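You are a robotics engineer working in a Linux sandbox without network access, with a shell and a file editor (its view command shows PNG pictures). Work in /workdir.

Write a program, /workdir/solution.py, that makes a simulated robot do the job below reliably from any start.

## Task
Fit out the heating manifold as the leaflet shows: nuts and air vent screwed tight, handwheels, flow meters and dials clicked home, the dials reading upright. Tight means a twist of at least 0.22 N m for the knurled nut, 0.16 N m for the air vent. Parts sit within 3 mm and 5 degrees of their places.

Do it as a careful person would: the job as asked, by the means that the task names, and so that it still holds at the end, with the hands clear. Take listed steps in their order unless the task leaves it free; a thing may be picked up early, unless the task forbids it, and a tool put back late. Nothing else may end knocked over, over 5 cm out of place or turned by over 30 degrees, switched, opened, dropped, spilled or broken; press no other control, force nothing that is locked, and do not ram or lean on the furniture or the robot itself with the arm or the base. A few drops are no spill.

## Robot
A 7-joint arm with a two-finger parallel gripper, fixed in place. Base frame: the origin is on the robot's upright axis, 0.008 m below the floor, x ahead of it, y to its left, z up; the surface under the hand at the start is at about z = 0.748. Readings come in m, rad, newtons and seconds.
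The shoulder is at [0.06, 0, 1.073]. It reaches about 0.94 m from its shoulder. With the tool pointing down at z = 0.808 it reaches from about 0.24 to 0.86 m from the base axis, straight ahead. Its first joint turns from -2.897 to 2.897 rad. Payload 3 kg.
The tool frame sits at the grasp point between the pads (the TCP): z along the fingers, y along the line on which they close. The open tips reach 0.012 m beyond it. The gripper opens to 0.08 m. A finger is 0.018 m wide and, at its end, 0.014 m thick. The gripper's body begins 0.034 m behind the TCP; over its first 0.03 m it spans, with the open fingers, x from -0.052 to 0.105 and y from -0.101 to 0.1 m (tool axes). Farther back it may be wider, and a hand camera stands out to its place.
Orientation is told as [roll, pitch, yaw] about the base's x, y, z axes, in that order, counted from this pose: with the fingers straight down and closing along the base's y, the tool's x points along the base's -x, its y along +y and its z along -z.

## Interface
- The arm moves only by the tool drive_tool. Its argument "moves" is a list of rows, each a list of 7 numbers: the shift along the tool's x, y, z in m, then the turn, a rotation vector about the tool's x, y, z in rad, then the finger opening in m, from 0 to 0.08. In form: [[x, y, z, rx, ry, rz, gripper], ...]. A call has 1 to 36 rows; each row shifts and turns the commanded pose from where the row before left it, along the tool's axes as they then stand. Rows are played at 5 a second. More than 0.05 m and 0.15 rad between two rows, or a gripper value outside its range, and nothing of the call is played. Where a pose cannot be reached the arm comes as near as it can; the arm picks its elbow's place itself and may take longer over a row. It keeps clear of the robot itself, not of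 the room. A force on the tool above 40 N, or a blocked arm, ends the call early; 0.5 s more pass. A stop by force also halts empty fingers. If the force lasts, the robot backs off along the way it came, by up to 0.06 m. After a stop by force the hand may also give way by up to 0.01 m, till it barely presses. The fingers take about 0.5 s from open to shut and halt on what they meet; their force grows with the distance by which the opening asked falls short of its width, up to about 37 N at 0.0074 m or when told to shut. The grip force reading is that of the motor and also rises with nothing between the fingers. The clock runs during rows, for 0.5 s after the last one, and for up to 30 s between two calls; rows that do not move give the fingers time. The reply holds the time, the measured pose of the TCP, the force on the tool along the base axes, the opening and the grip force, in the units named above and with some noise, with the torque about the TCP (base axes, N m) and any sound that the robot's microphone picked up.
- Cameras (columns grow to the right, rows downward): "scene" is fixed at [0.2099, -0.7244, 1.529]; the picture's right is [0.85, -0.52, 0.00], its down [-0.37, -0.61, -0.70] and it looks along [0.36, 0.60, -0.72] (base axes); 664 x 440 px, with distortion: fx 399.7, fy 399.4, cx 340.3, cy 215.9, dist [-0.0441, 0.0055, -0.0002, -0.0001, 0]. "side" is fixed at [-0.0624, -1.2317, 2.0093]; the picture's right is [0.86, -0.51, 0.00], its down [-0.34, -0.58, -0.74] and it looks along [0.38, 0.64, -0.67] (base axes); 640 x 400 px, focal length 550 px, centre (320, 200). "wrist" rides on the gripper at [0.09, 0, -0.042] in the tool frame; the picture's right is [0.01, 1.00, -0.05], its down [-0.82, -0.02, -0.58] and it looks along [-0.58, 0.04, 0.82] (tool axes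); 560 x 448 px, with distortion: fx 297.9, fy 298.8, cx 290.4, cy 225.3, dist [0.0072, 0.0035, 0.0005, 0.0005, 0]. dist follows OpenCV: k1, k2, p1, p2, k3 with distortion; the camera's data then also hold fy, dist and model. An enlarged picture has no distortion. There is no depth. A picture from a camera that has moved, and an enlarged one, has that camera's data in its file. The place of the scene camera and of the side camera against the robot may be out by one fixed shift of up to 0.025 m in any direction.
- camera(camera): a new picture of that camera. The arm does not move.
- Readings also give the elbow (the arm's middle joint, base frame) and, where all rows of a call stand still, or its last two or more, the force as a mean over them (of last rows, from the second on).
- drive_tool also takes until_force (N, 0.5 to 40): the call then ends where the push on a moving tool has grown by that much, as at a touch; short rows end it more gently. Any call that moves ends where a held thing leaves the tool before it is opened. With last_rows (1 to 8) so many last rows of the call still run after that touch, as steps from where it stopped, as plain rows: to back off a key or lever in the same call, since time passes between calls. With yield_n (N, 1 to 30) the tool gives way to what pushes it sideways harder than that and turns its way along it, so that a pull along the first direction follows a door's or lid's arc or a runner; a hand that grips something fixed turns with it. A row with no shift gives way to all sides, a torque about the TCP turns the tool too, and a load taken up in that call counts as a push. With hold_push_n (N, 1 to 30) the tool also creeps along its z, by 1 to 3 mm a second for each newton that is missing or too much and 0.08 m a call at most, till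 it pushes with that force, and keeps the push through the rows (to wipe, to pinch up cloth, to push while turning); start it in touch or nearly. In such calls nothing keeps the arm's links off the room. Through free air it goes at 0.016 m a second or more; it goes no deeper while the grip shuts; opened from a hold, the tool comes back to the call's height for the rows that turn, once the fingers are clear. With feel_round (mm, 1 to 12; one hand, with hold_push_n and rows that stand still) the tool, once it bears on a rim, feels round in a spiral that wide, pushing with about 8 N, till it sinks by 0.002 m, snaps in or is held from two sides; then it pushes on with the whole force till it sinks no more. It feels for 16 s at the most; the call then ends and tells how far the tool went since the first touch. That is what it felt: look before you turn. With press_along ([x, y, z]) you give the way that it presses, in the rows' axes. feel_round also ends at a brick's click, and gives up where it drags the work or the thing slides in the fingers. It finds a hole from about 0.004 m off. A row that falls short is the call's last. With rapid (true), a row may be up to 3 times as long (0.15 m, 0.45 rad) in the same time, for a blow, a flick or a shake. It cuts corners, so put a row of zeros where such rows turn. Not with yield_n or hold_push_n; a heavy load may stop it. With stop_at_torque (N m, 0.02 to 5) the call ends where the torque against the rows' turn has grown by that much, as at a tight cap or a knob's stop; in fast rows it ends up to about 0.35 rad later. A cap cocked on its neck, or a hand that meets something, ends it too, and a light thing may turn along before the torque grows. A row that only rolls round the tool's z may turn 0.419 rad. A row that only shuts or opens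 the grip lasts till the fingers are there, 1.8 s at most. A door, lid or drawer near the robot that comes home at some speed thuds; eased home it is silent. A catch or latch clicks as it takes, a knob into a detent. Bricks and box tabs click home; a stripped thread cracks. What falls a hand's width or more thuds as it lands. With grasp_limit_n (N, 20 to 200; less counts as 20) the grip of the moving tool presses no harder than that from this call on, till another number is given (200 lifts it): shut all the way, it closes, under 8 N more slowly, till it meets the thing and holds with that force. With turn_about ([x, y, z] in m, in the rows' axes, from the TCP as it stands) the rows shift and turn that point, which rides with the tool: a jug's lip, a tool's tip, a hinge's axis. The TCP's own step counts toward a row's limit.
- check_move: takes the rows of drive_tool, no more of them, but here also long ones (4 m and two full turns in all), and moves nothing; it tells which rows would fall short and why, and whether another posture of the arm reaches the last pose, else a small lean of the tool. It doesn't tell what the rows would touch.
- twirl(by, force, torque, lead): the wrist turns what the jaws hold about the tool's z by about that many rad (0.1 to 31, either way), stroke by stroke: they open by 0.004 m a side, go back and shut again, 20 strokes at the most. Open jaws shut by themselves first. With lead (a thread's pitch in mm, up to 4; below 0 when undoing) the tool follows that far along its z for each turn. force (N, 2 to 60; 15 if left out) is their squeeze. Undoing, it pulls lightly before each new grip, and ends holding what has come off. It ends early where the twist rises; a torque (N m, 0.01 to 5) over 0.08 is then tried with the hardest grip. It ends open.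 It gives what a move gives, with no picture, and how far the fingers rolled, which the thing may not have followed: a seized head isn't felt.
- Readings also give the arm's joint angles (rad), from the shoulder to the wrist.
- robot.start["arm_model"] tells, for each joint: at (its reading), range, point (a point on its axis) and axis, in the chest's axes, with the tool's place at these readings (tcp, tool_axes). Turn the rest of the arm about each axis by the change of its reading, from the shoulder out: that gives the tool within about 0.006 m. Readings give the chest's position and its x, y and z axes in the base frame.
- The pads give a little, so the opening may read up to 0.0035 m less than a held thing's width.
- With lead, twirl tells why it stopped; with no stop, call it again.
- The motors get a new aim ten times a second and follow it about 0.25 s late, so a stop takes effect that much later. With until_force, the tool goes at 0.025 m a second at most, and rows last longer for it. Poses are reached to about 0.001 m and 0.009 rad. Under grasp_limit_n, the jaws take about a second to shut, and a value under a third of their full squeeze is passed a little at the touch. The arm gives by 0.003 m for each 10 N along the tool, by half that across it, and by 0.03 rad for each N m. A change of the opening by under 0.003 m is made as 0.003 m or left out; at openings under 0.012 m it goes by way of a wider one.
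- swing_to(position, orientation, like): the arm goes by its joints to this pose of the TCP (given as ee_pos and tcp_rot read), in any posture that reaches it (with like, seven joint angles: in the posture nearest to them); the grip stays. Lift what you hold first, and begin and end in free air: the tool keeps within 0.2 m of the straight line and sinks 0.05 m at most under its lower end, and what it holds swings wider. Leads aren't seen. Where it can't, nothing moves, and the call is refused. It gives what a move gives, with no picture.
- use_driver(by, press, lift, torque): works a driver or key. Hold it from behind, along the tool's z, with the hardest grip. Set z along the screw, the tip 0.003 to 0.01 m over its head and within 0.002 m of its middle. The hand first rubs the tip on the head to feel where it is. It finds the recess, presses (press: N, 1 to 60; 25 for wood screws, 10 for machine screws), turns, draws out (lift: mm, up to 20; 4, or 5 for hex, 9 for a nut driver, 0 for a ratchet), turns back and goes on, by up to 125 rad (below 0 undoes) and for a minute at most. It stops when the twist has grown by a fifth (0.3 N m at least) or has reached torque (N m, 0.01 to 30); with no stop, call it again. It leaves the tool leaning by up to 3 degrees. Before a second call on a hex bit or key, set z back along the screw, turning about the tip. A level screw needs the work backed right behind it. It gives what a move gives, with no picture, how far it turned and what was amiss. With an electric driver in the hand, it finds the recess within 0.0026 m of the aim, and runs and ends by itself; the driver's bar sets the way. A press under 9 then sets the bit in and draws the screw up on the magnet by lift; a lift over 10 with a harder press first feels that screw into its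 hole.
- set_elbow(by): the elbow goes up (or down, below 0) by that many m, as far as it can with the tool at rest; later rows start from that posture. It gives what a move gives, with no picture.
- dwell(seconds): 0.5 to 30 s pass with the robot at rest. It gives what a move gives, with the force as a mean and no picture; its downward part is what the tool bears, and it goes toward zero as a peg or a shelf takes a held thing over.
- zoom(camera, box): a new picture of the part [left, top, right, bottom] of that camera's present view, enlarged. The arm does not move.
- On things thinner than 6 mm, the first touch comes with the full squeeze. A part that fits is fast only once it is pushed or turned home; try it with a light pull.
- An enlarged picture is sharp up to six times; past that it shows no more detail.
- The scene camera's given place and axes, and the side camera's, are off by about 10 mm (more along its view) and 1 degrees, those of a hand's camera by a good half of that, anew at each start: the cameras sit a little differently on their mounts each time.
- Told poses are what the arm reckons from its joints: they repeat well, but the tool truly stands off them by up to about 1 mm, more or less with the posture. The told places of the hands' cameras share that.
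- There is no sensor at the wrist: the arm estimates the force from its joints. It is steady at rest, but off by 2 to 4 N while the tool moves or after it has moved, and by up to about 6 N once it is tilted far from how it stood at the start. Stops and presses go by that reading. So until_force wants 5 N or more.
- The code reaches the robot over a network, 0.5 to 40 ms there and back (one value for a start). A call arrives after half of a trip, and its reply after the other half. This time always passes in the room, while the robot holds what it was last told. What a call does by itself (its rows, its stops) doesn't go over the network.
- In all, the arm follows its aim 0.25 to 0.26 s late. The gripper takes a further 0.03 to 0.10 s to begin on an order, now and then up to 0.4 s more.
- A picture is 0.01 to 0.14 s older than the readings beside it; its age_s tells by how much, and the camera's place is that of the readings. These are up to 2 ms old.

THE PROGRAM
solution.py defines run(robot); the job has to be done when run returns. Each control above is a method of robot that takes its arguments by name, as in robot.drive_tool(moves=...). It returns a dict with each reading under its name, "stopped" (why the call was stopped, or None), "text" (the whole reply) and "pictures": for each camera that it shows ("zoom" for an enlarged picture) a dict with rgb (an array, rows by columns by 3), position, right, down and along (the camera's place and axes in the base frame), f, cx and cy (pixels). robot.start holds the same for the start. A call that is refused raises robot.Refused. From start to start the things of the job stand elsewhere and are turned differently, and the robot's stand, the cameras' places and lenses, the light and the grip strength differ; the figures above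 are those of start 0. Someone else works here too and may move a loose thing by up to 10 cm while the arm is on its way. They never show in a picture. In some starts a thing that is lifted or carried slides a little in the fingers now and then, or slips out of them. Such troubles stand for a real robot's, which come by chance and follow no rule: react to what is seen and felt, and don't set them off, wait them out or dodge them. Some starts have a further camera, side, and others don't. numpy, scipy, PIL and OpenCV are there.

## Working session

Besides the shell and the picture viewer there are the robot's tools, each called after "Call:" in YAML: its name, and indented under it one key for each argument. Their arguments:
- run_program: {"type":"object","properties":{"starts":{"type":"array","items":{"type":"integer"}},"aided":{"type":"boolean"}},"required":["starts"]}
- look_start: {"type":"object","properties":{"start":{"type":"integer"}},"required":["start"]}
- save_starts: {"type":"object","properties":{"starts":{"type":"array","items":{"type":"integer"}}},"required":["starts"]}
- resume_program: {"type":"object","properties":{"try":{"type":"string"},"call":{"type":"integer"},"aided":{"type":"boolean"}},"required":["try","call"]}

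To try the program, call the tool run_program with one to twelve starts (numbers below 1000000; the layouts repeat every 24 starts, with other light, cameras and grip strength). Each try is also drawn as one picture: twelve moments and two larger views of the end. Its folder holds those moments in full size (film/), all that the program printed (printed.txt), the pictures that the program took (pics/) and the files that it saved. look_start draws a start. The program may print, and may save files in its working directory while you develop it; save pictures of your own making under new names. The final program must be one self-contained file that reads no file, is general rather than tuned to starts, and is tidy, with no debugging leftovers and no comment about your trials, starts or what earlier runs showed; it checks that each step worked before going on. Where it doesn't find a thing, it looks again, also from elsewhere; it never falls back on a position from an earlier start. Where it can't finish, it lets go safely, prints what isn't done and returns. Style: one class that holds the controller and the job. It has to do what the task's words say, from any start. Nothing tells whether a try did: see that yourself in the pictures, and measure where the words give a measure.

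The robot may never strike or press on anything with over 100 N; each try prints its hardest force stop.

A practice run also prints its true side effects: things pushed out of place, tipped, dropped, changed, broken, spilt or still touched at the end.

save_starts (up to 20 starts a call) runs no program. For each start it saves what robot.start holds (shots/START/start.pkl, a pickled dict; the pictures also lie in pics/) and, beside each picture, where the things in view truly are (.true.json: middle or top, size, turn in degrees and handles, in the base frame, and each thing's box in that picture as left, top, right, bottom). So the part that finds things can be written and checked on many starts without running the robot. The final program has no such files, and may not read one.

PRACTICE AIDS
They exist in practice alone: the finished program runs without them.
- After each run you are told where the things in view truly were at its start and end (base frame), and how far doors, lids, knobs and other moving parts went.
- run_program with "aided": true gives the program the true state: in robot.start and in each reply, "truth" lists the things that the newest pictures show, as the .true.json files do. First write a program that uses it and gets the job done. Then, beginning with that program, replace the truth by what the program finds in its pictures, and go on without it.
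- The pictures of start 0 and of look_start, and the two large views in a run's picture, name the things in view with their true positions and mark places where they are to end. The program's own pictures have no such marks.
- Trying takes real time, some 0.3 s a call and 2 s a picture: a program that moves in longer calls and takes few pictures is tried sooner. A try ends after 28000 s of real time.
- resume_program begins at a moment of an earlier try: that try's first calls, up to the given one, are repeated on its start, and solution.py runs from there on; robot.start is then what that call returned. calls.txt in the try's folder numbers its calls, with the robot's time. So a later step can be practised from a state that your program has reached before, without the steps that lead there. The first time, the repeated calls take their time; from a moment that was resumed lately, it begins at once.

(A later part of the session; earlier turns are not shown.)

```bash
cd /workdir && cat src/d_plan*
```

```text
    # ---- Planning

    def cells(self, points):
        """Rows and columns of the height map under points."""
        index = np.int32((points[..., :2] - self.origin[:2] + MAP_REACH) / CELL + 0.5)
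        index = np.clip(index, 0, int(2 * MAP_REACH / CELL))
        return index[..., 1], index[..., 0]

    def map_obstacles(self, *without, extra=()):
        """Maps the height of things above the bench, but for some parts; picks free spots."""
        heights = np.zeros((int(2 * MAP_REACH / CELL) + 1,) * 2, np.float32)
        slices = []
        for solid in self.fixtures + self.blocks:
            first, second = np.triu_indices(len(solid))
            points = np.linspace(solid[first], solid[second], 50).reshape(-1, 3)
            levels = np.arange(solid[:, 2].max(), solid[:, 2].min(), -0.005)
            slices += [(level, points[points[:, 2] > level - 0.008]) for level in levels]
        for level, points in sorted(slices, key=lambda item: item[0]):
            hull = cv2.convexHull(np.stack(self.cells(points)[::-1], 1))
            cv2.fillConvexPoly(heights, hull, level - self.origin[2])
        for part in [*self.parts, *self.fitted, *extra]:
            if not any(part is other for other in without):
                points = self.body(part, every=1)
                np.maximum.at(heights, self.cells(points), points[:, 2] - self.origin[2])
        self.heights = []
        for margin in MARGINS:
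            disc = cv2.getStructuringElement(cv2.MORPH_ELLIPSE, (2 * round(margin / CELL) + 1,) * 2)
            self.heights.append(cv2.dilate(heights + np.float32(margin) * (heights > 0), disc))
        space = cv2.distanceTransform(np.uint8(heights == 0), cv2.DIST_L2, 3) * CELL
        spots = self.origin + box_points([(-350, 350, -230, -50, 0, 0)], 20) @ self.frame.T * MM
        strain = np.interp(np.linalg.norm(spots[:, :2], axis=1),
                           [0.3, 0.41, 0.5, 1], [0.24, 0.018, 0, 0.1])
        merit = np.minimum(space[self.cells(spots)], 0.15) - strain
        for part in without:
            merit -= 0.1 * np.linalg.norm(spots - part.foot, axis=1)
        self.spots = []
        for _ in range(4):
            self.spots.append(spots[merit.argmax()])
            merit[np.linalg.norm(spots - self.spots[-1], axis=1) < 0.07] = -1

    def room(self, points):
        """How many of the margins lie between these points and the obstacles."""
        if self.heights is None:
            return len(MARGINS)
        cells, levels = self.cells(points), points[:, 2] - self.origin[2]
        return next((count for count in range(len(MARGINS), 0, -1)
                     if (levels > self.heights[count - 1][cells]).all()), 0)

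    def fingers(self, opening):
        finger = self.finger_points + Y * opening / 2
        return np.r_[finger, finger * [1, -1, 1]]

    def hand_room(self, position, axes, opening):
        """The room round the hand, from 0 (touching) to 5; its body needs more than a finger."""
        fingers = self.room(position + self.fingers(opening) @ axes.T)
        return fingers and min(fingers + 2,
                               self.room(position - 0.003 * Z + self.hand_points @ axes.T))

    def reach(self, position, axes, from_above=True):
        """The best posture in which to come to a pose, and its cost; None if there is none."""
        postures = inverse(position, axes)
        starts = inverse(self.overhead(position, axes), axes) if from_above else postures
        if not len(postures) or not len(starts):
            return None
        _, _, elbows, wrists = forward(postures)
        slack = np.minimum(postures - JOINT_RANGE[:, 0], JOINT_RANGE[:, 1] - postures)
        costs = (np.abs(postures) @ [0, 0, 0.5, 0, 0.35, 0, 0]
                 + 3 * np.maximum(0.4 - slack, 0).sum(1)
                 + np.maximum([1, 0.25] - postures[:, [3, 5]], 0) @ [3, 2])
        ball = unit(box_points([(-1, 1, -1, 1, -1, -0.1)], 0.5)) * 0.065
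        changes = np.abs(postures[:, None] - starts).max(2)
        for index in [index for index in np.argsort(costs) if changes[index].min() < 0.9][:6]:
            links = np.r_[np.linspace(elbows[index], wrists[index], 6),
                          [position - WRIST_TO_TOOL[2] * axes[:, 2]]]
            if self.room((links[:, None] + ball).reshape(-1, 3)) > 3:
                return Record(posture=starts[changes[index].argmin()], cost=costs[index])
        return None

    def grips(self, part, awkward=False):
        """Tool poses in which the pads hold a resting part, free of obstacles or not.

        Awkward ones are off its middle, or askew so that it swings round as the fingers close.
        """
        holds = [(2 * radius, *band) for radius, *band in KINDS[part.kind].holds]
        if part.tilt % 180:
            ways = list(itertools.product((0, 180), (0, 8, -8, 16, -16), holds))
            length = PROFILES[part.kind][-1][1]
            ways += [(yaw, 0, (length, None, None, length / 2)) for yaw in (90, 270)]
            offsets = [(skew, 0) for skew in (0, 0.1, -0.1, 0.3, -0.3, 0.5, -0.5, 0.7, -0.7)]
            bearing = part.pose[2]
        else:
            ways = list(itertools.product((np.arange(FACETS) + 0.5) * 360 / FACETS, (0,), holds))
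            offsets = list(itertools.product((0, 0.065, -0.065), (0, 0.005, -0.005)))
            bearing = getattr(part, 'up', heading(self.frame[:, 1]))
        for (yaw, roll, (width, low, high, level)), pitch, gap, (skew, shift) in itertools.product(
                ways, range(-50, 51, 5), (0.007, 0.003), offsets if awkward else offsets[:1]):
            axes = (rotation(part.axis * np.radians(roll)) @ turn(2, bearing + np.radians(yaw))
                    @ turn(1, np.radians(pitch)) @ DOWN)
            opening = min(width * self.scale + 2 * gap + 0.04 * abs(skew), WIDE_OPEN)
            position = part.foot + part.axis * level * self.scale + shift * axes[:, 0]
            depth = np.abs(axes[2]) @ [0.009, opening / 2 + 0.014, FINGERTIP]
            position = position + unit(Z - axes[:, 1] * axes[2, 1]) * max(
                0, self.origin[2] + depth + 0.002 - position[2])
            foot, axis = (part.foot - position) @ axes, part.axis @ axes
            axes, contact = turn(2, skew) @ axes, 8 - 20 * abs(skew)
            if low is not None:
                band = foot + np.arange(low + 0.5, high)[:, None] * axis * self.scale
                contact = (np.abs(band[:, ::2] - [0, 0.0025]) < 0.0085).all(1).sum()
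            if contact >= 5:
                cost = (0.15 * max(0, 12 - contact) + abs(roll) / 12 + abs(pitch) / 60
                        + 4 * abs(skew) + 100 * abs(shift) + 0.7 * (gap < 0.005)
                        + (angle_between(self.axes, axes) > 0.35))
                cost += sum(4 if angle_between(other.axes, axes) < 0.5 else 2
                            for other in self.tried
                            if np.linalg.norm(other.position - position) < 0.015)
                yield Record(kind=part.kind, position=position, axes=axes, opening=opening,
                             width=width * self.scale, foot=foot, axis=axis, cost=cost,
                             up=turn(2, bearing) @ X @ axes, level=level, tilt=part.tilt)

    def placing(self, grip, target):
        """The best pose in which a grip brings its part to a seat, or at some tilt to the bench.

        A target has the part's foot (None for any free spot), its tilt (None for as it lay) and
        the degrees by which it may fall short of that tilt, to tip the rest of the way by itself.
        """
        lean = np.arctan2(grip.axis[0], -grip.axis[2])
        if target.tilt is None:
            attitude, tilt = grip.axes, grip.tilt
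        else:
            tilt = target.tilt + target.short
            attitude = turn(1, lean - np.copysign(np.radians(tilt), lean)) @ DOWN
        yaws = np.radians(np.arange(-180, 180, 20))
        if target.foot is not None and grip.kind in DIALS:
            yaws = [-heading(attitude @ grip.up)]
        for spot in self.spots if target.foot is None else [target.foot]:
            if (target.foot is None and target.tilt in (None, grip.tilt)
                    and np.linalg.norm(spot - grip.position) < 0.08):
                continue
            options = []
            for yaw in yaws:
                axes = turn(2, heading(self.frame[:, 1]) + yaw) @ attitude
                foot, cost = spot, 0.25 * abs(yaw) + min(10 * abs(lean), 1)
                if target.foot is None:
                    pose = np.r_[spot[:2], heading(axes @ grip.axis)]
                    (foot,), (axis,) = self.resting(grip.kind, tilt, pose[None])
                    cost = 1 - axis @ unit(spot * [1, 1, 0]) if target.tilt != 0 else 0
                position = foot - axes @ grip.foot
                if position[2] + (self.hand_points @ axes[2]).min() < self.origin[2] + 0.002:
                    return None
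                room = self.hand_room(position, axes, grip.width + 0.012)
                reach = room and self.reach(position, axes)
                if reach:
                    options.append(Record(position=position, axes=axes, posture=reach.posture,
                                          cost=cost + reach.cost + 0.8 * (5 - room), target=target))
            if options:
                return min(options, key=lambda option: option.cost)
        return None

    @staticmethod
    def suits(grip, target):
        """Whether a grip is of the sort that can serve a target."""
        lean = np.degrees(np.arccos(np.clip(-grip.axis[2], -1, 1)))
        if target.tilt is None:
            return True
        if abs(grip.axis[1]) > 0.5:
            return False
        if target.foot is None:
            return abs(lean - target.tilt - target.short) < 76
        return lean < 81 and grip.level > 30 if grip.kind in SLENDER else lean < 1

    def grip_room(self, grip):
        """The room round the hand in a grip; none if the arm cannot reach it."""
        if not hasattr(grip, 'room'):
            room = self.hand_room(grip.position, grip.axes, grip.opening)
            grip.reach = room and self.reach(grip.position, grip.axes)
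            grip.room = room if grip.reach else 0
        return grip.room

    def access(self, part, *without, extra=()):
        """The room for the best grip on a part, as far as more of it matters."""
        self.map_obstacles(part, *without, extra=extra)
        grips = sorted(self.grips(part), key=lambda grip: grip.cost)
        return next((least for least in (3, 2, 1)
                     if any(self.grip_room(grip) >= least for grip in grips)), 0)

    def hemmed_in(self, part, goal):
        """Whether a part will be hard to get at once the goal's part has been fitted."""
        later = self.access(part, extra=[goal])
        return later < 3 and (later < self.access(part)
                              or self.access(part, *self.parts, extra=[goal]) < 2)

    def cheapest(self, part, targets, rooms, awkward=False):
        """The cheapest grip and placing for the most room and the first target that have any."""
        grips = sorted(self.grips(part, awkward), key=lambda grip: grip.cost)
        for least, target in itertools.product(rooms, targets):
            best = None
            for grip in grips:
                if (not self.suits(grip, target) or best and grip.cost > best.cost
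                        or self.grip_room(grip) < least):
                    continue
                cost = grip.cost + grip.reach.cost + 0.8 * (5 - grip.room)
                place = not (best and cost > best.cost) and self.placing(grip, target)
                if place and not (best and cost + place.cost > best.cost):
                    best = Record(part=part, grip=grip, place=place, cost=cost + place.cost)
            if best:
                best.room = 0 if awkward else least
                best.cost += 10 * (target.foot is None) + 20 * (4 - best.room)
                return best
        return None

    def plan(self, part, goal):
        """A grip and a target for a part: the goal if possible, else a better lie on the bench."""
        self.map_obstacles(part)
        if part.tilt == 180:
            targets = [Record(foot=None, tilt=90, short=short) for short in (0, 5, 10, 15)]
        else:
            targets = [Record(foot=None, tilt=0, short=short)
                       for short in range(0, KINDS[part.kind].rocks + 1, 5)]
        aside = Record(foot=None, tilt=None, short=0)
        targets = [goal, *targets, aside] if part.kind == goal.kind else [aside, *targets]
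        return (self.cheapest(part, targets, (4, 3, 2))
                or self.cheapest(part, [aside], (3, 2, 1), awkward=True))

    def choose(self, goal):
        """The plan for the next part to take: one for the goal, unless another must go first."""
        def near(foot):
            return [part for part in self.parts if 0 < np.linalg.norm(part.foot - foot) < 0.22]

        for part in near(goal.foot):
            if self.hemmed_in(part, goal) and (plan := self.plan(part, goal)):
                return plan
        # A missing part may have been taken for one of another kind; the close look will tell.
        kinds = [part.kind for part in self.parts]
        for part in self.parts:
            if goal.kind not in kinds and kinds.count(part.kind) > self.wanted(part.kind):
                part.kind = goal.kind
        parts = [part for part in self.parts if part.kind == goal.kind]
        best = min(filter(None, (self.plan(part, goal) for part in parts)),
                   key=lambda plan: plan.cost, default=None)
        room = best.room if best else 0
        for part in parts if room < 3 else []:
            for other in near(part.foot):
                if self.access(part, other) > room and (plan := self.plan(other, goal)):
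                    return plan
        return best

    def lookout(self, part, grip):
        """A place on the way to a grip from which the camera looks steeply down on the part."""
        top = self.overhead(grip.position, grip.axes)
        eye, along = self.camera @ grip.axes.T
        for distance, steep in itertools.product((0.125, 0.15, 0.175, 0.2), (0.33, 0.2, 0.05)):
            steps = np.arange(0.015, distance, CELL)[:, None]
            tilt = unit(np.cross(-along, Z)) * min(steep, np.arccos(min(-along[2], 1)))
            sight = self.body(part).mean(0) - steps * (rotation(tilt) @ along)
            position = sight[-1] - eye
            above = np.r_[top[:2], position[2]]
            way = np.r_[np.linspace(top, position, 8), np.linspace(position, above, 8)]
            postures = inverse(position, grip.axes)
            easy = (np.abs(postures - grip.reach.posture).max(1) < 0.7) & (postures[:, 3] > 0.75)
            if (easy.any() and position[2] > self.origin[2] + 0.085 and self.room(sight) > 1
                    and all(self.hand_room(point, grip.axes, grip.opening) > 4 for point in way)):
                return position
        return top
```

```bash
cd /workdir && cat src/e_job*
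```

```text
    # ---- Taking and setting down

    def approach(self, goal):
        """Brings the hand over the next part until a close look bears out a plan for it."""
        plan, views = self.choose(goal), []
        for _ in range(4):
            if not plan:
                break
            self.map_obstacles(plan.part)
            self.rise()
            self.tried.append(plan.grip)
            self.swing(plan.grip.reach.posture)
            self.set_jaws(plan.grip.opening)
            self.go(self.lookout(plan.part, plan.grip), plan.grip.axes)
            part = self.inspect(plan.part, views)
            self.tried.pop()
            moved = np.linalg.norm(part.pose[:2] - plan.part.pose[:2]) > 0.03
            plan = self.plan(part, goal)
            if plan and not moved and angle_between(self.axes, plan.grip.axes) < 0.35:
                return plan
        raise RuntimeError(f'no {goal.kind} was found that the fingers can get at')

    def take(self, part, grip):
        """Lowers the open fingers round a part, closes them on it and lifts it."""
        self.jaws = grip.opening
        self.tried.append(grip)
        self.go(np.r_[grip.position[:2], self.position[2]], grip.axes, speed=0.08, within=0.0012)
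        if self.feel_down(grip.position, force=10, speed=0.025):
            raise RuntimeError(f'the fingers met something beside the {grip.kind}')
        self.set_jaws(0)
        grip.foot[::2] = ((part.foot - self.position) @ self.axes)[::2]
        if not -0.005 < self.opening - grip.width < 0.003:
            self.set_jaws(grip.opening)
            raise RuntimeError(f'the fingers did not close on the {grip.kind}')
        self.parts = [other for other in self.parts if other is not part]
        self.held, opening = self.tried.pop(), self.opening
        self.rise()
        if self.opening < opening - 0.0009:
            self.feel_down(grip.position, force=8, speed=0.025)
            self.release()
            raise RuntimeError(f'the {grip.kind} slid to the edge of the pads')

    def carry(self, place, above):
        """Carries the held part to some height above its place."""
        self.swing(place.posture)
        self.go(place.position + above * Z, place.axes, speed=0.1)

    def release(self):
        self.held = None
        self.set_jaws(self.opening + 0.013)
        self.rise()

    def set_down(self, place):
        """Puts the held part on the bench and notes how it should now lie."""
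        grip, target = self.held, place.target
        self.carry(place, 0.02)
        self.feel_down(place.position - 0.004 * Z, force=6, speed=0.008)
        axis = self.axes @ grip.axis
        middle = self.position + self.axes @ grip.foot + axis * middle_of(grip.kind) * self.scale
        tilt = grip.tilt if target.tilt is None else target.tilt
        pose = np.r_[middle[:2], heading(axis)]
        (foot,), (axis,) = self.resting(grip.kind, tilt, pose[None])
        self.parts.append(Record(kind=grip.kind, tilt=tilt, pose=pose, foot=foot, axis=axis))
        self.release()

    # ---- Fitting

    def foot_height(self, grip):
        """The height of the gripped part's foot above the bench, in nominal millimetres."""
        return (self.position + self.axes @ grip.foot - self.origin)[2] / self.scale

    def enclosed(self):
        """Whether something keeps the held part from moving either way along the closing line."""
        position, blocked = self.position, []
        for side in (0.006, -0.006):
            blocked.append(self.feel_down(position + side * self.axes[:, 1], force=6, speed=0.008))
            self.move(position, speed=0.02)
        return all(blocked)

    def enter(self, place):
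        """Lowers the held part onto its seat, feeling round for it if it stops on a rim."""
        grip, kind = self.held, KINDS[self.held.kind]
        self.carry(place, (kind.meet - kind.home + 22) * self.scale)
        base, self.sounds = place.position - kind.home * self.scale * Z, ''
        for aside in (0, 0.003, -0.003):
            start = base + unit(np.cross(place.axes[:, 1], Z)) * aside
            self.go(start + (kind.meet + 10) * self.scale * Z, place.axes, 0.03, within=0.001)
            self.feel_down(start + (kind.home - 1) * self.scale * Z, force=7)
            for felt in range(4):
                if felt:
                    self.feel_round()
                off = np.linalg.norm((self.position - start)[:2])
                # A part that has slid in the fingers reads high, but the seat keeps it in place.
                allowance = 4 if felt and off < 0.002 else 0
                if off < 0.0065 and self.foot_height(grip) < kind.entered + allowance:
                    # One that was taken lying slides across its axis and can miss the seat.
                    if grip.tilt and not self.enclosed():
                        raise RuntimeError(f'the {grip.kind} came down beside its seat')
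                    return
                if off > 0.004:
                    break
            self.go(np.r_[self.position[:2], base[2] + (kind.meet + 10) * self.scale], speed=0.03)
        raise RuntimeError(f'the {grip.kind} did not go onto its seat')

    def withstands(self, twist):
        """Whether the part between the open fingers stands up to a twist before they slip."""
        for _ in range(6):
            turned = self.robot.drive_tool(moves=[[0] * 7] * 2 + [[0, 0, 0, 0, 0, 0.02, 0]] * 5)
            if turned['moment'][2] - self.set_jaws(self.jaws)['moment'][2] > twist:
                return True
        return False

    def screw_tight(self):
        """Turns the held part until the twist has risen, and checks that it ran down first."""
        grip, kind, self.held = self.held, KINDS[self.held.kind], None
        level = self.origin[2] + (kind.home + kind.holds[0][3] + 2) * self.scale
        position = np.r_[(self.position + self.axes @ grip.foot)[:2], level]
        rolled = stops = 0
        self.set_jaws(grip.width + 0.012)
        for _ in range(9):
            unwind = np.clip(self.joints[6] - STROKE_START, -3, 3)
            self.go(position, turn(2, heading(-self.axes[:, 0]) + unwind) @ DOWN, speed=0.03)
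            reply = self.read(self.robot.twirl(by=float(np.clip(27 - rolled, 6, 17)), force=25,
                                               torque=SCREW_TWIST, lead=1.5))
            rolled, stops = rolled + reply['fingers rolled'], stops + bool(reply['stopped'])
            tight = ('twist' in str(reply['stopped'])
                     or rolled > 24 and self.withstands(1.15 * kind.twist))
            if tight or stops == 3:
                break
        self.set_jaws(self.jaws)
        self.rise()
        if not tight or rolled < 10:
            raise RuntimeError(f'the {grip.kind} did not screw down tight')

    def set_upright(self):
        """Leaves the held dial in its socket, turned until it is seen to read upright."""
        grip, position = self.held, self.position
        foot = position + self.axes @ grip.foot
        for tolerance in (2, 2, 3, 3, 4):
            self.release()
            up = self.read_dial(self.look(), grip.kind, foot)
            error, locked = heading(turn(2, -up) @ self.frame[:, 1]), 'snap' in self.sounds
            if abs(error) < np.radians(5 if locked else tolerance):
                return
            if locked or self.feel_down(position, force=10, speed=0.025):
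                break
            self.set_jaws(0)
            self.held = grip
            self.move(position, turn(2, error) @ self.axes)
        raise RuntimeError(f'the {grip.kind} does not read upright')

    def click_home(self, seat):
        """Presses the held part until it clicks, if need be with the closed fingertips."""
        kind = self.held.kind
        if kind in DIALS:
            self.set_upright()
        else:
            self.feel_down(self.position - 0.018 * Z, force=28, speed=0.006)
            self.release()
        top = seat + PROFILES[kind][-1][1] * self.scale * Z
        for force in (28, 34):
            if 'snap' not in self.sounds:
                self.hover(self.overhead(top, DOWN), heading(-self.axes[:, 0]))
                self.set_jaws(0)
                self.go(top + (FINGERTIP + 0.02) * Z, within=0.001)
                self.feel_down(top - 0.008 * Z, force=force, speed=0.006)
                self.rise()
        if 'snap' not in self.sounds:
            raise RuntimeError(f'the {kind} did not click')

    def fit(self, kind, station):
        """Fetches a part and fixes it at its station; after a mishap it looks the bench over."""
        goal = Record(kind=kind, foot=self.on_manifold([*station, KINDS[kind].home]), axis=Z,
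                      tilt=0, short=0)
        mishaps = surveys = 0
        for _ in range(30):
            try:
                if surveys < mishaps:
                    self.empty_hand()
                    self.survey(mishaps)
                    surveys = mishaps
                plan = self.approach(goal)
                self.take(plan.part, plan.grip)
                if plan.place.target is goal:
                    self.enter(plan.place)
                    break
                self.set_down(plan.place)
            except (RuntimeError, self.robot.Refused):
                mishaps += 1
                if mishaps == 10:
                    raise
        else:
            raise RuntimeError(f'the {kind} could not be taken the right way round')
        if KINDS[kind].fixing == 'thread':
            self.screw_tight()
        elif KINDS[kind].fixing == 'click':
            self.click_home(goal.foot)
        else:
            self.release()
        self.fitted.append(goal)

    def empty_hand(self):
        """Lifts the hand clear and puts down what it holds, if need be where it came from."""
        self.rise()
        if self.held:
            grip, target = self.held, Record(foot=None, tilt=None, short=0)
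            self.set_down(self.placing(grip, target) or Record(
                position=grip.position, axes=grip.axes, posture=grip.reach.posture, target=target))

    # ---- The job

    def prepare(self):
        """Finds the manifold and all parts; returns the handwheels in the circuits' order."""
        overview = self.find_manifold()
        self.calibrate(overview)
        wheels = self.read_labels(self.remount(overview))
        self.fixtures = [self.on_manifold(box_corners(box)) for box in MANIFOLD]
        self.survey()
        return wheels

    def run(self):
        steps = []
        try:
            wheels = self.prepare()
            steps += [(kind, (x, REAR)) for kind in ('valve insert', 'knurled nut')
                      for x in CIRCUITS]
            steps += [('air vent', (VENT_X, REAR))]
            steps += [(kind, (x, REAR)) for kind, x in zip(wheels, CIRCUITS)]
            steps += [('flow meter', (x, FRONT)) for x in CIRCUITS]
            steps += [(kind, (DIAL_X, y)) for kind, y in zip(DIALS, (REAR, FRONT))]
            for step in steps:
                self.fit(*step)
        except (RuntimeError, self.robot.Refused) as trouble:
            left = ', '.join(kind for kind, _ in steps[len(self.fitted):]) or 'all parts'
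            print(f'Stopped because {trouble}. Not fitted: {left}.')
            with contextlib.suppress(RuntimeError, self.robot.Refused):
                self.empty_hand()


def run(robot):
    ManifoldFitter(robot).run()
```

```bash
cd /workdir && cat src/c_see*
```

```text
    # ---- Pictures

    def look(self):
        return self.view_of(self.robot.camera(camera='wrist')['pictures']['wrist'])

    def visit(self, position, yaw, pitch=0.0):
        self.hover(position, yaw, pitch)
        self.set_jaws(WIDE_OPEN)
        return self.look()

    def view_of(self, picture):
        """A picture freed of distortion, with its camera's pose and its edges."""
        lens = np.array([[picture['f'], 0, picture['cx'] - 0.5],
                         [0, picture.get('fy', picture['f']), picture['cy'] - 0.5], [0, 0, 1]])
        maps = cv2.initUndistortRectifyMap(lens, np.float64(picture.get('dist', np.zeros(5))),
                                           None, lens, picture['rgb'].shape[1::-1], cv2.CV_32FC1)
        rgb = cv2.remap(picture['rgb'], *maps, cv2.INTER_CUBIC, borderMode=cv2.BORDER_REPLICATE)
        axes = Rotation.from_matrix(np.c_[picture['right'], picture['down'], picture['along']])
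        fingers = [(box_corners(box, 2) * MM + Y * self.opening / 2) * [1, side, 1]
                   for box in FINGER for side in (1, -1)]
        view = Record(rgb=rgb, lens=lens, told=(np.array(picture['position']), axes.as_matrix()),
                      edges=[edge_map(rgb, blur) for blur in (0.8, 2)],
                      fingers=[self.position + finger @ self.axes.T for finger in fingers])
        return self.remount(view)

    def remount(self, view):
        """Corrects a view's pose by what is known of the camera's mount."""
        eye, axes = view.told
        view.eye, view.axes = eye + axes @ self.mount[:3], axes @ rotation(self.mount[3:])
        return view

    def classify(self, view, centre):
        """Gives each pixel its log odds for each material; none where known things show."""
        known = silhouette(view, view.fingers + self.fixtures + self.blocks
                           + [self.body(part) for part in self.fitted])
        known = cv2.dilate(np.uint8(known), np.ones((7, 7))) > 0
        pixels = np.dstack(np.indices(known.shape)[::-1])
        near = np.linalg.norm(unproject(view, pixels, centre[2]) - centre, axis=2) < 0.3
        bench = near & ~known if (near & ~known).sum() > 3000 else ~known
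        tone = against_bench(view.rgb, bench)
        odds = np.dstack([-0.5 * (((tone - mean) / spread) ** 2).sum(2) - np.log(spread.prod())
                          for mean, spread in MATERIALS])
        bare = np.maximum(odds[..., BENCH], odds[..., SHADOW])
        floor = np.where(odds[..., BENCH] > 5, np.float32(-4), np.float32(-2))
        odds = np.maximum(odds - np.maximum(bare, -0.5)[..., None], floor[..., None])
        odds[..., BENCH] = odds[..., SHADOW] = np.clip(bare - 3, -4, 3)
        odds[known] = odds[[0, -1]] = odds[:, [0, -1]] = 0
        view.odds = odds
        return view

    @staticmethod
    def drop_surroundings(view):
        """Takes the odds from all that runs out of the picture: floor, walls, other benches."""
        things = np.uint8(view.odds[..., BRASS:].max(2) > 0)
        _, labels = cv2.connectedComponents(cv2.erode(things, np.ones((5, 5))))
        outer = np.setdiff1d(np.r_[labels[[4, -5]].ravel(), labels[:, [4, -5]].ravel()], 0)
        view.odds[cv2.dilate(np.uint8(np.isin(labels, outer)), np.ones((9, 9))) > 0] = 0

    def blob(self, view, mask, size):
        """The pixel round which a mask is densest over a size in metres, and how dense."""
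        blur = size * view.lens[0, 0] / (view.eye[2] - self.origin[2])
        _, density, _, pixel = cv2.minMaxLoc(cv2.GaussianBlur(np.float32(mask), (0, 0), blur))
        return density, np.array(pixel)

    @staticmethod
    def explain(views, solid):
        """Takes the odds from the pixels that a newly found thing accounts for."""
        for view in views:
            view.odds[cv2.dilate(np.uint8(silhouette(view, [solid])), np.ones((7, 7))) > 0] = 0

    def match_faces(self, views, faces, guess, span):
        """Finds (x, y, yaw, scale) of a flat-faced thing by colour, then by its first face."""
        corner, first, second, materials = map(np.array, zip(*faces))
        shares = (0.5 + np.arange(800)[:, None] * [0.7548777, 0.5698403]) % 1
        sides, normals = np.stack([first, second], 1), np.cross(first, second)
        points = corner[:, None] + shares @ sides
        corners = (corner[:, None] + [(0, 0), (1, 0), (1, 1), (0, 1)] @ sides).reshape(-1, 3)

        def placed(poses, shape):
            feet = np.insert(poses[:, :2], 2, self.origin[2], 1)
            return rotated(shape, turn(2, poses[:, 2])) * poses[:, 3, None, None] + feet[:, None]

        def evidence(poses, count=None):
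            places = placed(poses, points[:, :count].reshape(-1, 3))
            total, places = 0, places.reshape(len(poses), len(faces), -1, 3)
            outward = rotated(normals, turn(2, poses[:, 2]))[..., None]
            for view in views:
                area = np.maximum(unit(view.eye - places) @ outward, 0)[..., 0]
                total = total + (area * odds_at(view, places, materials[:, None])).mean(2).sum(1)
            return total * (poses[:, 3] / MM) ** 2

        pose, _ = search(lambda poses: evidence(poses, 100), guess, span, 3000, rounds=5)
        pose, weight = search(evidence, pose, np.minimum(span, [0.02, 0.02, 0.08, 0.08 * MM]), 300)
        rim = np.linspace(corners[:4], corners[[1, 2, 3, 0]], 40).reshape(-1, 3)
        along = np.tile(unit(corners[[1, 2, 3, 0]] - corners[:4]), (40, 1)) @ turn(2, pose[2]).T
        matches = [edge_match(view, placed(pose[None], rim)[0], along) for view in views]
        doubt = np.minimum(span, [*[0.03 * first[0, 0] * MM] * 2, 0.03, 0.09 * MM])
        for coarse, share in ((True, 1), (False, 0.25)):
            pose, _ = search(lambda poses: sum(match(placed(poses, rim), coarse)
                                               for match in matches), pose, doubt * share, 2000)
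        return Record(pose=pose, evidence=weight, solid=placed(pose[None], corners)[0])

    def body(self, part, every=25):
        """Points on the surface of a part where it is now."""
        frame = facing(part.foot, part.axis, SHOULDER)
        return part.foot + skin(part.kind)[0][::every] @ frame.T * self.scale

    def outline(self, view, kind, foot, axis):
        """Points and tangents of the edges that a round thing shows in a view."""
        frame = facing(foot, axis, view.eye)
        eye = (view.eye - foot) @ frame / self.scale
        points, tangents = [], []
        for (last_radius, last_height, _), (radius, height, _) in itertools.pairwise(
                PROFILES[kind] if kind in KINDS else PROFILES[kind][1:]):
            ring = turn(2, np.linspace(0, 2 * np.pi, radius and int(3 * radius + 25), False))
            points.append(ring[:, :, 0] * radius + Z * height)
            tangents.append(ring[:, :, 1])
            if radius == last_radius < eye[0]:
                levels = np.arange(last_height + 0.6, height, 1.2 / unit(eye)[0])[:, None]
                for side in turn(2, np.arccos(radius / eye[0]) * np.array([1, -1]))[:, :, 0]:
                    points.append(side * radius + Z * levels)
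                    tangents.append(Z * np.ones_like(levels))
        points, tangents = np.concatenate(points), np.concatenate(tangents)
        seen = visible(kind, points, eye)
        return foot + points[seen] @ frame.T * self.scale, tangents[seen] @ frame.T

    def centre_on_edges(self, view, kind, foot, span):
        """Shifts an upright round thing sideways onto its edges; gives its foot and the match."""
        points, tangents = self.outline(view, kind, foot, Z)
        match = edge_match(view, points, tangents)
        shift, score = search(lambda shifts: match(points + shifts[:, None]),
                              np.zeros(3), [span, span, 0], 150)
        return foot + shift, score * in_picture(view, points).all()

    def colour_evidence(self, view, kind, feet, axes):
        """For poses of a part: its odds summed over its seen area in mm2, and that area."""
        slant = np.degrees(np.arccos(np.clip((unit(view.eye - feet) * axes).sum(1), -1, 1)))
        points, normals, materials, areas = (table[np.int32(slant / 10 + 0.5)]
                                             for table in patches(kind))
        frames = facing(feet, axes, view.eye)
        places = feet[:, None] + rotated(points, frames) * self.scale
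        odds = odds_at(view, places, materials)
        if kind == 'flow meter':    # when it stands, the red collar shows through its glass
            glass = (points[..., 2] > 27) & (axes[:, 2:] > 0.9)
            odds[glass] = np.maximum(odds_at(view, places, GREY), odds_at(view, places, RED))[glass]
        if kind in POLISHED:
            odds[(odds < 0) & (rotated(normals, frames)[..., 2] < 0.4)] *= 0.3
        return (odds * areas).sum(1), ((odds != 0) * areas).sum(1)

    def resting(self, kind, tilt, poses):
        """Feet and axes of a part that rests on the bench, its middle at (x, y, heading)."""
        radius, height, _ = np.array(PROFILES[kind]).T
        lean = np.radians(tilt)
        axes = turn(2, poses[:, 2]) @ [np.sin(lean), 0, np.cos(lean)]
        level = self.origin[2] + (radius * np.sin(lean) - height * np.cos(lean)).max() * self.scale
        feet = poses[:, :2] - axes[:, :2] * middle_of(kind) * self.scale
        return np.insert(feet, 2, level, 1), axes

    def match_colours(self, view, kind, tilt, guess, swivel):
        def evidence(poses):
            return self.colour_evidence(view, kind, *self.resting(kind, tilt, poses))[0]

        pose, weight = search(evidence, guess, [0.02, 0.02, swivel], int(100 + 130 * swivel), 5)
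        return Record(kind=kind, tilt=tilt, pose=pose, evidence=weight)

    def match_edges(self, view, part):
        """A copy of a resting part with its pose refined, rated by its edges and its colours."""
        (foot,), (axis,) = self.resting(part.kind, part.tilt, part.pose[None])
        pivot = np.r_[part.pose[:2], 0]
        points, tangents = self.outline(view, part.kind, foot, axis)
        match = edge_match(view, points, tangents)

        def score(changes):
            shifts = (pivot + changes * [1, 1, 0])[:, None]
            return match(rotated(points - pivot, turn(2, changes[:, 2])) + shifts)

        swivel, count = (0.15, 1000) if part.tilt % 180 else (0, 400)
        change, edges = search(score, np.zeros(3), [0.004, 0.004, swivel], count)
        feet, axes = self.resting(part.kind, part.tilt, (part.pose + change)[None])
        kind = self.which_dial(view, feet[0]) if part.kind in DIALS and not part.tilt else part.kind
        (evidence,), (area,) = self.colour_evidence(view, kind, feet, axes)
        return Record(kind=kind, tilt=part.tilt, pose=part.pose + change, foot=feet[0],
                      axis=axes[0], evidence=evidence, edges=edges, colours=evidence / (area + 50),
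                      merit=evidence * edges ** 3)

    def which_dial(self, view, foot):
        """Tells upright dials apart by whether the bezel is darker than the face."""
        ring = turn(2, np.linspace(0, 2 * np.pi, 60))[:, :, 0]
        rings = foot + np.array([12 * ring + 39 * Z, 20.7 * ring + 38 * Z]) * self.scale
        face, bezel = np.median(sample(view, view.rgb, rings), axis=(1, 2))
        return 'pressure gauge' if bezel < 0.7 * face else 'thermometer'

    def guess(self, view, pixel):
        """The three parts and resting poses that best explain what shows round a pixel."""
        trials = []
        for kind in filter(self.wanted, KINDS):
            for tilt in KINDS[kind].rests:
                (foot,), (axis,) = self.resting(kind, tilt, np.zeros((1, 3)))
                x, y, _ = unproject(view, pixel, foot[2] + axis[2] * middle_of(kind) * self.scale)
                lying = bool(tilt % 180)
                trials.append(self.match_colours(view, kind, tilt, [x, y, 0], np.pi * lying))
                if lying:
                    reverse = trials[-1].pose + [0, 0, np.pi]
                    trials.append(self.match_colours(view, kind, tilt, reverse, 0.4))
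        trials.sort(key=lambda part: -part.evidence)
        rivals = [part for part in trials[1:10] if part.evidence > 0.55 * trials[0].evidence]
        return sorted((self.match_edges(view, part) for part in trials[:1] + rivals),
                      key=lambda part: -part.merit)[:3]

    def identify(self, views, view, pixel, expected):
        """The part at a pixel of one view on which all views agree best; None if there is none."""
        guesses = self.guess(view, pixel)
        middle = self.body(guesses[0]).mean(0)
        guesses += [self.match_edges(view, part) for part in expected
                    if np.linalg.norm(part.pose[:2] - middle[:2]) < 0.025]
        around = middle + box_points([(-30, 30, -30, 30, 0, 0)], 6) * MM
        others = [other for other in views
                  if other is not view and (odds_at(other, around, BENCH) != 0).mean() > 0.6]
        for other in others:
            guesses += self.guess(other, project(other, middle))
        distinct = {(part.kind, part.tilt, np.cos(part.pose[2]) > 0): part
                    for part in sorted(guesses, key=lambda part: part.merit)}

        def rating(sightings):
            foreseen = any(part.axis @ sightings[0].axis > 0.9 for part in expected)
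            return sum(part.merit for part in sightings) * (1 + 0.15 * foreseen)

        best = max(([self.match_edges(other, part) for other in [view, *others]]
                    for part in distinct.values()), key=rating)
        return max(filter(self.credible, best), key=lambda part: part.merit, default=None)

    def wanted(self, kind):
        """How many parts of a kind are still to be fitted."""
        return KINDS[kind].count - sum(part.kind == kind for part in self.fitted)

    def stands_alone(self, solid):
        """Whether a solid lies mostly clear of the things that are known to be there."""
        own, *others = (cv2.convexHull(np.float32(points[:, :2] / MM)) for points in
                        [solid, *map(self.body, self.parts), *self.fixtures, *self.blocks])
        overlap = sum(max(cv2.intersectConvexConvex(own, other)[0], 0) for other in others)
        return overlap < 0.35 * cv2.contourArea(own)

    def credible(self, part):
        return (part.evidence > 300 and part.colours > 0.5 and part.edges + part.colours / 10 > 1
                and self.stands_alone(self.body(part)))

    def find_parts(self, views, view, centre, reach, expected=()):
        """Adds to the loose parts all others that one of the views shows round a point."""
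        pixels = np.dstack(np.indices(view.rgb.shape[:2])[::-1])
        ground = unproject(view, pixels, self.origin[2] + 0.015)
        untried = np.linalg.norm((ground - centre)[..., :2], axis=2) < reach
        for _ in range(25):
            density, pixel = self.blob(view, untried & (view.odds[..., BRASS:].max(2) > 2), 0.007)
            if density < 0.25:
                break
            untried &= np.linalg.norm(ground - ground[pixel[1], pixel[0]], axis=2) > 0.015
            if part := self.identify(views, view, pixel, expected):
                self.parts.append(part)
                self.explain(views, self.body(part))

    # ---- Finding the manifold and the things round it

    def find_manifold(self):
        """Spots the manifold in any picture and returns a view of it from above."""
        given = (self.view_of(picture) for picture in self.robot.start['pictures'].values())
        swept = (self.visit(turn(2, yaw) @ [0.45, 0, self.origin[2] + 0.36], yaw)
                 for yaw in (0, 0.7, -0.7))
        for view in itertools.chain(given, swept):
            centre = unproject(view, view.lens[:2, 2], self.origin[2])
            found = self.match_faces([self.classify(view, centre)], MANIFOLD_FACES,
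                                     [*centre[:2], heading(centre) - np.pi / 2, MM],
                                     [0.22, 0.22, 0.6, 0])
            x, y, yaw, _ = found.pose
            if found.evidence < 20000 or not 0.4 < np.hypot(x, y) < 0.85:
                continue
            centre = np.array([x, y, self.origin[2]])
            view = self.visit(centre + 0.33 * Z, yaw - np.pi / 2, 0.6)
            found = self.match_faces([self.classify(view, centre)], MANIFOLD_FACES, found.pose,
                                     [0.08, 0.08, 0.1, 0.1 * MM])
            if found.evidence > 60000:
                self.origin[:2], self.scale = found.pose[:2], found.pose[3]
                self.frame = turn(2, found.pose[2])
                return view
        raise RuntimeError('the manifold was not found')

    def on_manifold(self, points):
        return self.origin + np.asarray(points) @ self.frame.T * self.scale

    def sight_sockets(self, view):
        """Which sockets a view shows, and the pixels of the middles of their rims."""
        feet = self.on_manifold(SOCKETS)
        points, tangents = (np.concatenate(column)[::3] for column in
                            zip(*(self.outline(view, 'socket', foot, Z) for foot in feet)))
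        match = edge_match(view, points, tangents)

        def moved(changes, shape):
            turned = rotated(shape - self.origin, turn(2, changes[:, 3]))
            return turned + self.origin + changes[:, None, :3]

        change, _ = search(lambda changes: match(moved(changes, points), coarse=True),
                           np.zeros(4), [0.018, 0.018, 0.025, 0.02], 6000)
        change, _ = search(lambda changes: match(moved(changes, points)),
                           change, [0.002, 0.002, 0.004, 0.01], 600)
        feet, scores = map(np.array, zip(*(self.centre_on_edges(view, 'socket', foot, 0.0015)
                                           for foot in moved(change[None], feet)[0])))
        rims = project(view, feet + RIM * self.scale * Z)
        return Record(told=view.told, lens=view.lens, sockets=SOCKETS[scores > 0.7],
                      pixels=rims[scores > 0.7])

    def adjust(self, sightings):
        """Solves for the manifold's pose and size and the camera's mount; gives pixel errors."""
        prior = np.r_[self.origin[:2], ROUGH_BENCH, heading(self.frame[:, 0]), 1, np.zeros(6)]
        spread = np.array([1, 1, 0.01, 1, 0.1, 0.005, 0.005, 0.012, 0.01, 0.01, 0.01])

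        def errors(state):
            self.origin, self.frame = state[:3].copy(), turn(2, state[3])
            self.scale, self.mount = state[4] * MM, state[5:].copy()
            return np.concatenate([project(self.remount(seen),
                                           self.on_manifold(seen.sockets + RIM * Z)) - seen.pixels
                                   for seen in sightings]).ravel()

        best = least_squares(lambda state: np.r_[errors(state) / 0.7, (state - prior) / spread],
                             prior, loss='soft_l1', x_scale=spread)
        return errors(best.x)

    def calibrate(self, overview):
        """Looks at the sockets from all round, the hand upright and then pitched for height."""
        upright = [(0, 0, 0.14, np.pi), (0, 0, 0.14, 1.6), (0, -0.05, 0.22, 0), (0, 0, 0.14, -1.3),
                   (0, 0, 0.14, 0), (0, 0, 0.18, 0.8), (0, 0, 0.18, 2.4), (0, -0.03, 0.18, -0.6)]
        pitched = [(0.13, 0, 0.34, -1.57), (-0.13, 0, 0.34, 1.57), (-0.11, -0.05, 0.33, 2.4),
                   (0.11, -0.05, 0.33, -2.4)]
        sightings = [self.sight_sockets(overview)]
        self.adjust(sightings)
        for stations, pitch, needed in ((upright, 0, 6), (pitched, 1.15, 8)):
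            for *place, yaw in stations:
                view = self.visit(self.origin + self.frame @ place,
                                  heading(self.frame[:, 1]) + yaw, pitch)
                sightings.append(self.sight_sockets(view))
                errors, count = self.adjust(sightings), sightings[-1].pixels.size
                if count < 8 or np.median(np.abs(errors[-count:])) > 1.5:
                    sightings.pop()
                    self.adjust(sightings)
                if len(sightings) == needed:
                    break
            else:
                raise RuntimeError('the views of the manifold do not agree')

    def survey(self, attempt=0):
        """Looks over the bench from above and finds all loose things; each attempt elsewhere."""
        self.rise()
        shift, views = (0, 0.07, -0.07)[attempt % 3], []
        for x, y, pitch in [(0, 0, 0.7), (-0.33, 0, 0.75), (-0.32, -0.16, 0.6),
                            (0, -0.18, 0.6), (0.32, -0.16, 0.6), (0.33, 0, 0.75)]:
            position = self.origin + self.frame @ [x + shift, y, 0.33]
            position[:2] *= max(1, NEAREST_LOOKOUT / np.linalg.norm(position[:2]))
            yaw = heading(self.frame[:, 1] + unit(position * [1, 1, 0])) + np.pi
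            views.append(self.visit(position, yaw, pitch))
        self.take_stock(views)

    def take_stock(self, views):
        """Finds the leaflet, the wooden blocks and the parts in views from above."""
        self.blocks, self.parts = [], []
        for view in views:
            self.classify(view, (self.origin + np.r_[view.eye[:2], self.origin[2]]) / 2)
        if len(self.fixtures) == len(MANIFOLD):
            guess = [*self.on_manifold([0, 300, 0])[:2], heading(self.frame[:, 0]), MM]
            leaflet = self.match_faces(views, LEAFLET_FACES, guess, [0.15, 0.15, 0.25, 0.07 * MM])
            self.fixtures.append(leaflet.solid)
            self.explain(views, leaflet.solid)
        for view in views:
            self.drop_surroundings(view)
        self.find_blocks(views)
        for view in views:
            self.find_parts(views, view, self.origin, 0.68)
        self.map_obstacles()

    def find_blocks(self, views):
        """Finds the wooden blocks, starting from wherever the most wood shows."""
        untried = views * 2
        while untried:
            blobs = [self.blob(view, view.odds[..., WOOD] > 2, 0.04) for view in untried]
            index = np.argmax([density for density, _ in blobs])
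            view, (density, pixel) = untried.pop(index), blobs[index]
            if density < 0.12:
                break
            guess = [*unproject(view, pixel, self.origin[2] + 0.02)[:2], 0, self.scale]
            block = max((self.match_faces(views, faces, guess, [0.09, 0.09, np.pi / 2, 0])
                         for faces in BLOCK_FACES), key=lambda found: found.evidence)
            if block.evidence > 18000 and self.stands_alone(block.solid):
                self.blocks.append(block.solid)
                self.explain(views, block.solid)

    def read_labels(self, view):
        """The handwheels in the order of the colours of the circuits' labels."""
        label = box_points([(-20, 20, LABEL_Y - 7, LABEL_Y + 7, 8, 8)], 1)

        def agreement(order):
            return sum((odds_at(view, self.on_manifold(label + x * X), WHEEL_COLOURS[name]) > 0)
                       .sum() for x, name in zip(CIRCUITS, order))
        return max(itertools.permutations(WHEEL_COLOURS), key=agreement)

    def read_dial(self, view, kind, foot):
        """The heading of the top of an upright dial's scale, from its red needle at zero."""
        hub = foot + PROFILES[kind][-1][1] * self.scale * Z
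        size = np.array(view.rgb.shape[1::-1])
        middle = np.clip(project(view, hub), size / 7, size * 6 / 7)
        box = np.int32(np.r_[middle - size / 7, middle + size / 7]).tolist()
        close = self.view_of(self.robot.zoom(camera='wrist', box=box)['pictures']['zoom'])
        redness = np.log(np.float32(close.rgb) + 20) @ np.float32([1, -0.5, -0.5])
        redness = cv2.GaussianBlur(redness, (0, 0), 2)
        needle = np.arange(3, 14, 0.25)[:, None] * X

        def score(lines):
            left, on, right = (
                sample(close, redness, hub + self.scale * rotated(
                    needle + (lines[:, 1, None, None] + aside) * Y,
                    turn(2, lines[:, 0] + NEEDLE_FROM_UP))) for aside in (-2, 0, 2))
            return (on - np.maximum(left, right)).mean(1)

        (up, _), contrast = search(score, [0, 0], [np.pi, 2.5], 3000, rounds=10)
        if contrast < 0.06:
            raise RuntimeError(f'the needle of the {kind} was not seen')
        return up

    def inspect(self, target, views):
        """Adds a close view of a part and its neighbours; returns the nearest one of its kind."""
        view = self.classify(self.look(), target.foot)
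        views.append(view)
        known, self.parts = [part for part in self.parts if part is not target], []
        for part in sorted(known, key=lambda part: np.linalg.norm(part.foot - view.eye)):
            near = np.linalg.norm(part.foot - target.foot) < 0.12
            if near and in_picture(view, self.body(part)).all():
                again = self.match_edges(view, part)
                if again.colours < -1:
                    continue
                part = again if self.credible(again) else part
            self.parts.append(part)
            self.explain([view], self.body(part))
        self.find_parts(views, view, target.foot, 0.13, [target])
        found = [part for part in self.parts
                 if part.kind == target.kind and in_picture(view, self.body(part)).mean() > 0.7]
        if not found:
            raise RuntimeError(f'the {target.kind} is not where it was thought to be')
        part = min(found, key=lambda part: np.linalg.norm(part.pose[:2] - target.pose[:2]))
        if part.kind in DIALS and part.tilt == 0:
            part.up = self.read_dial(view, part.kind, part.foot)
        return part
```

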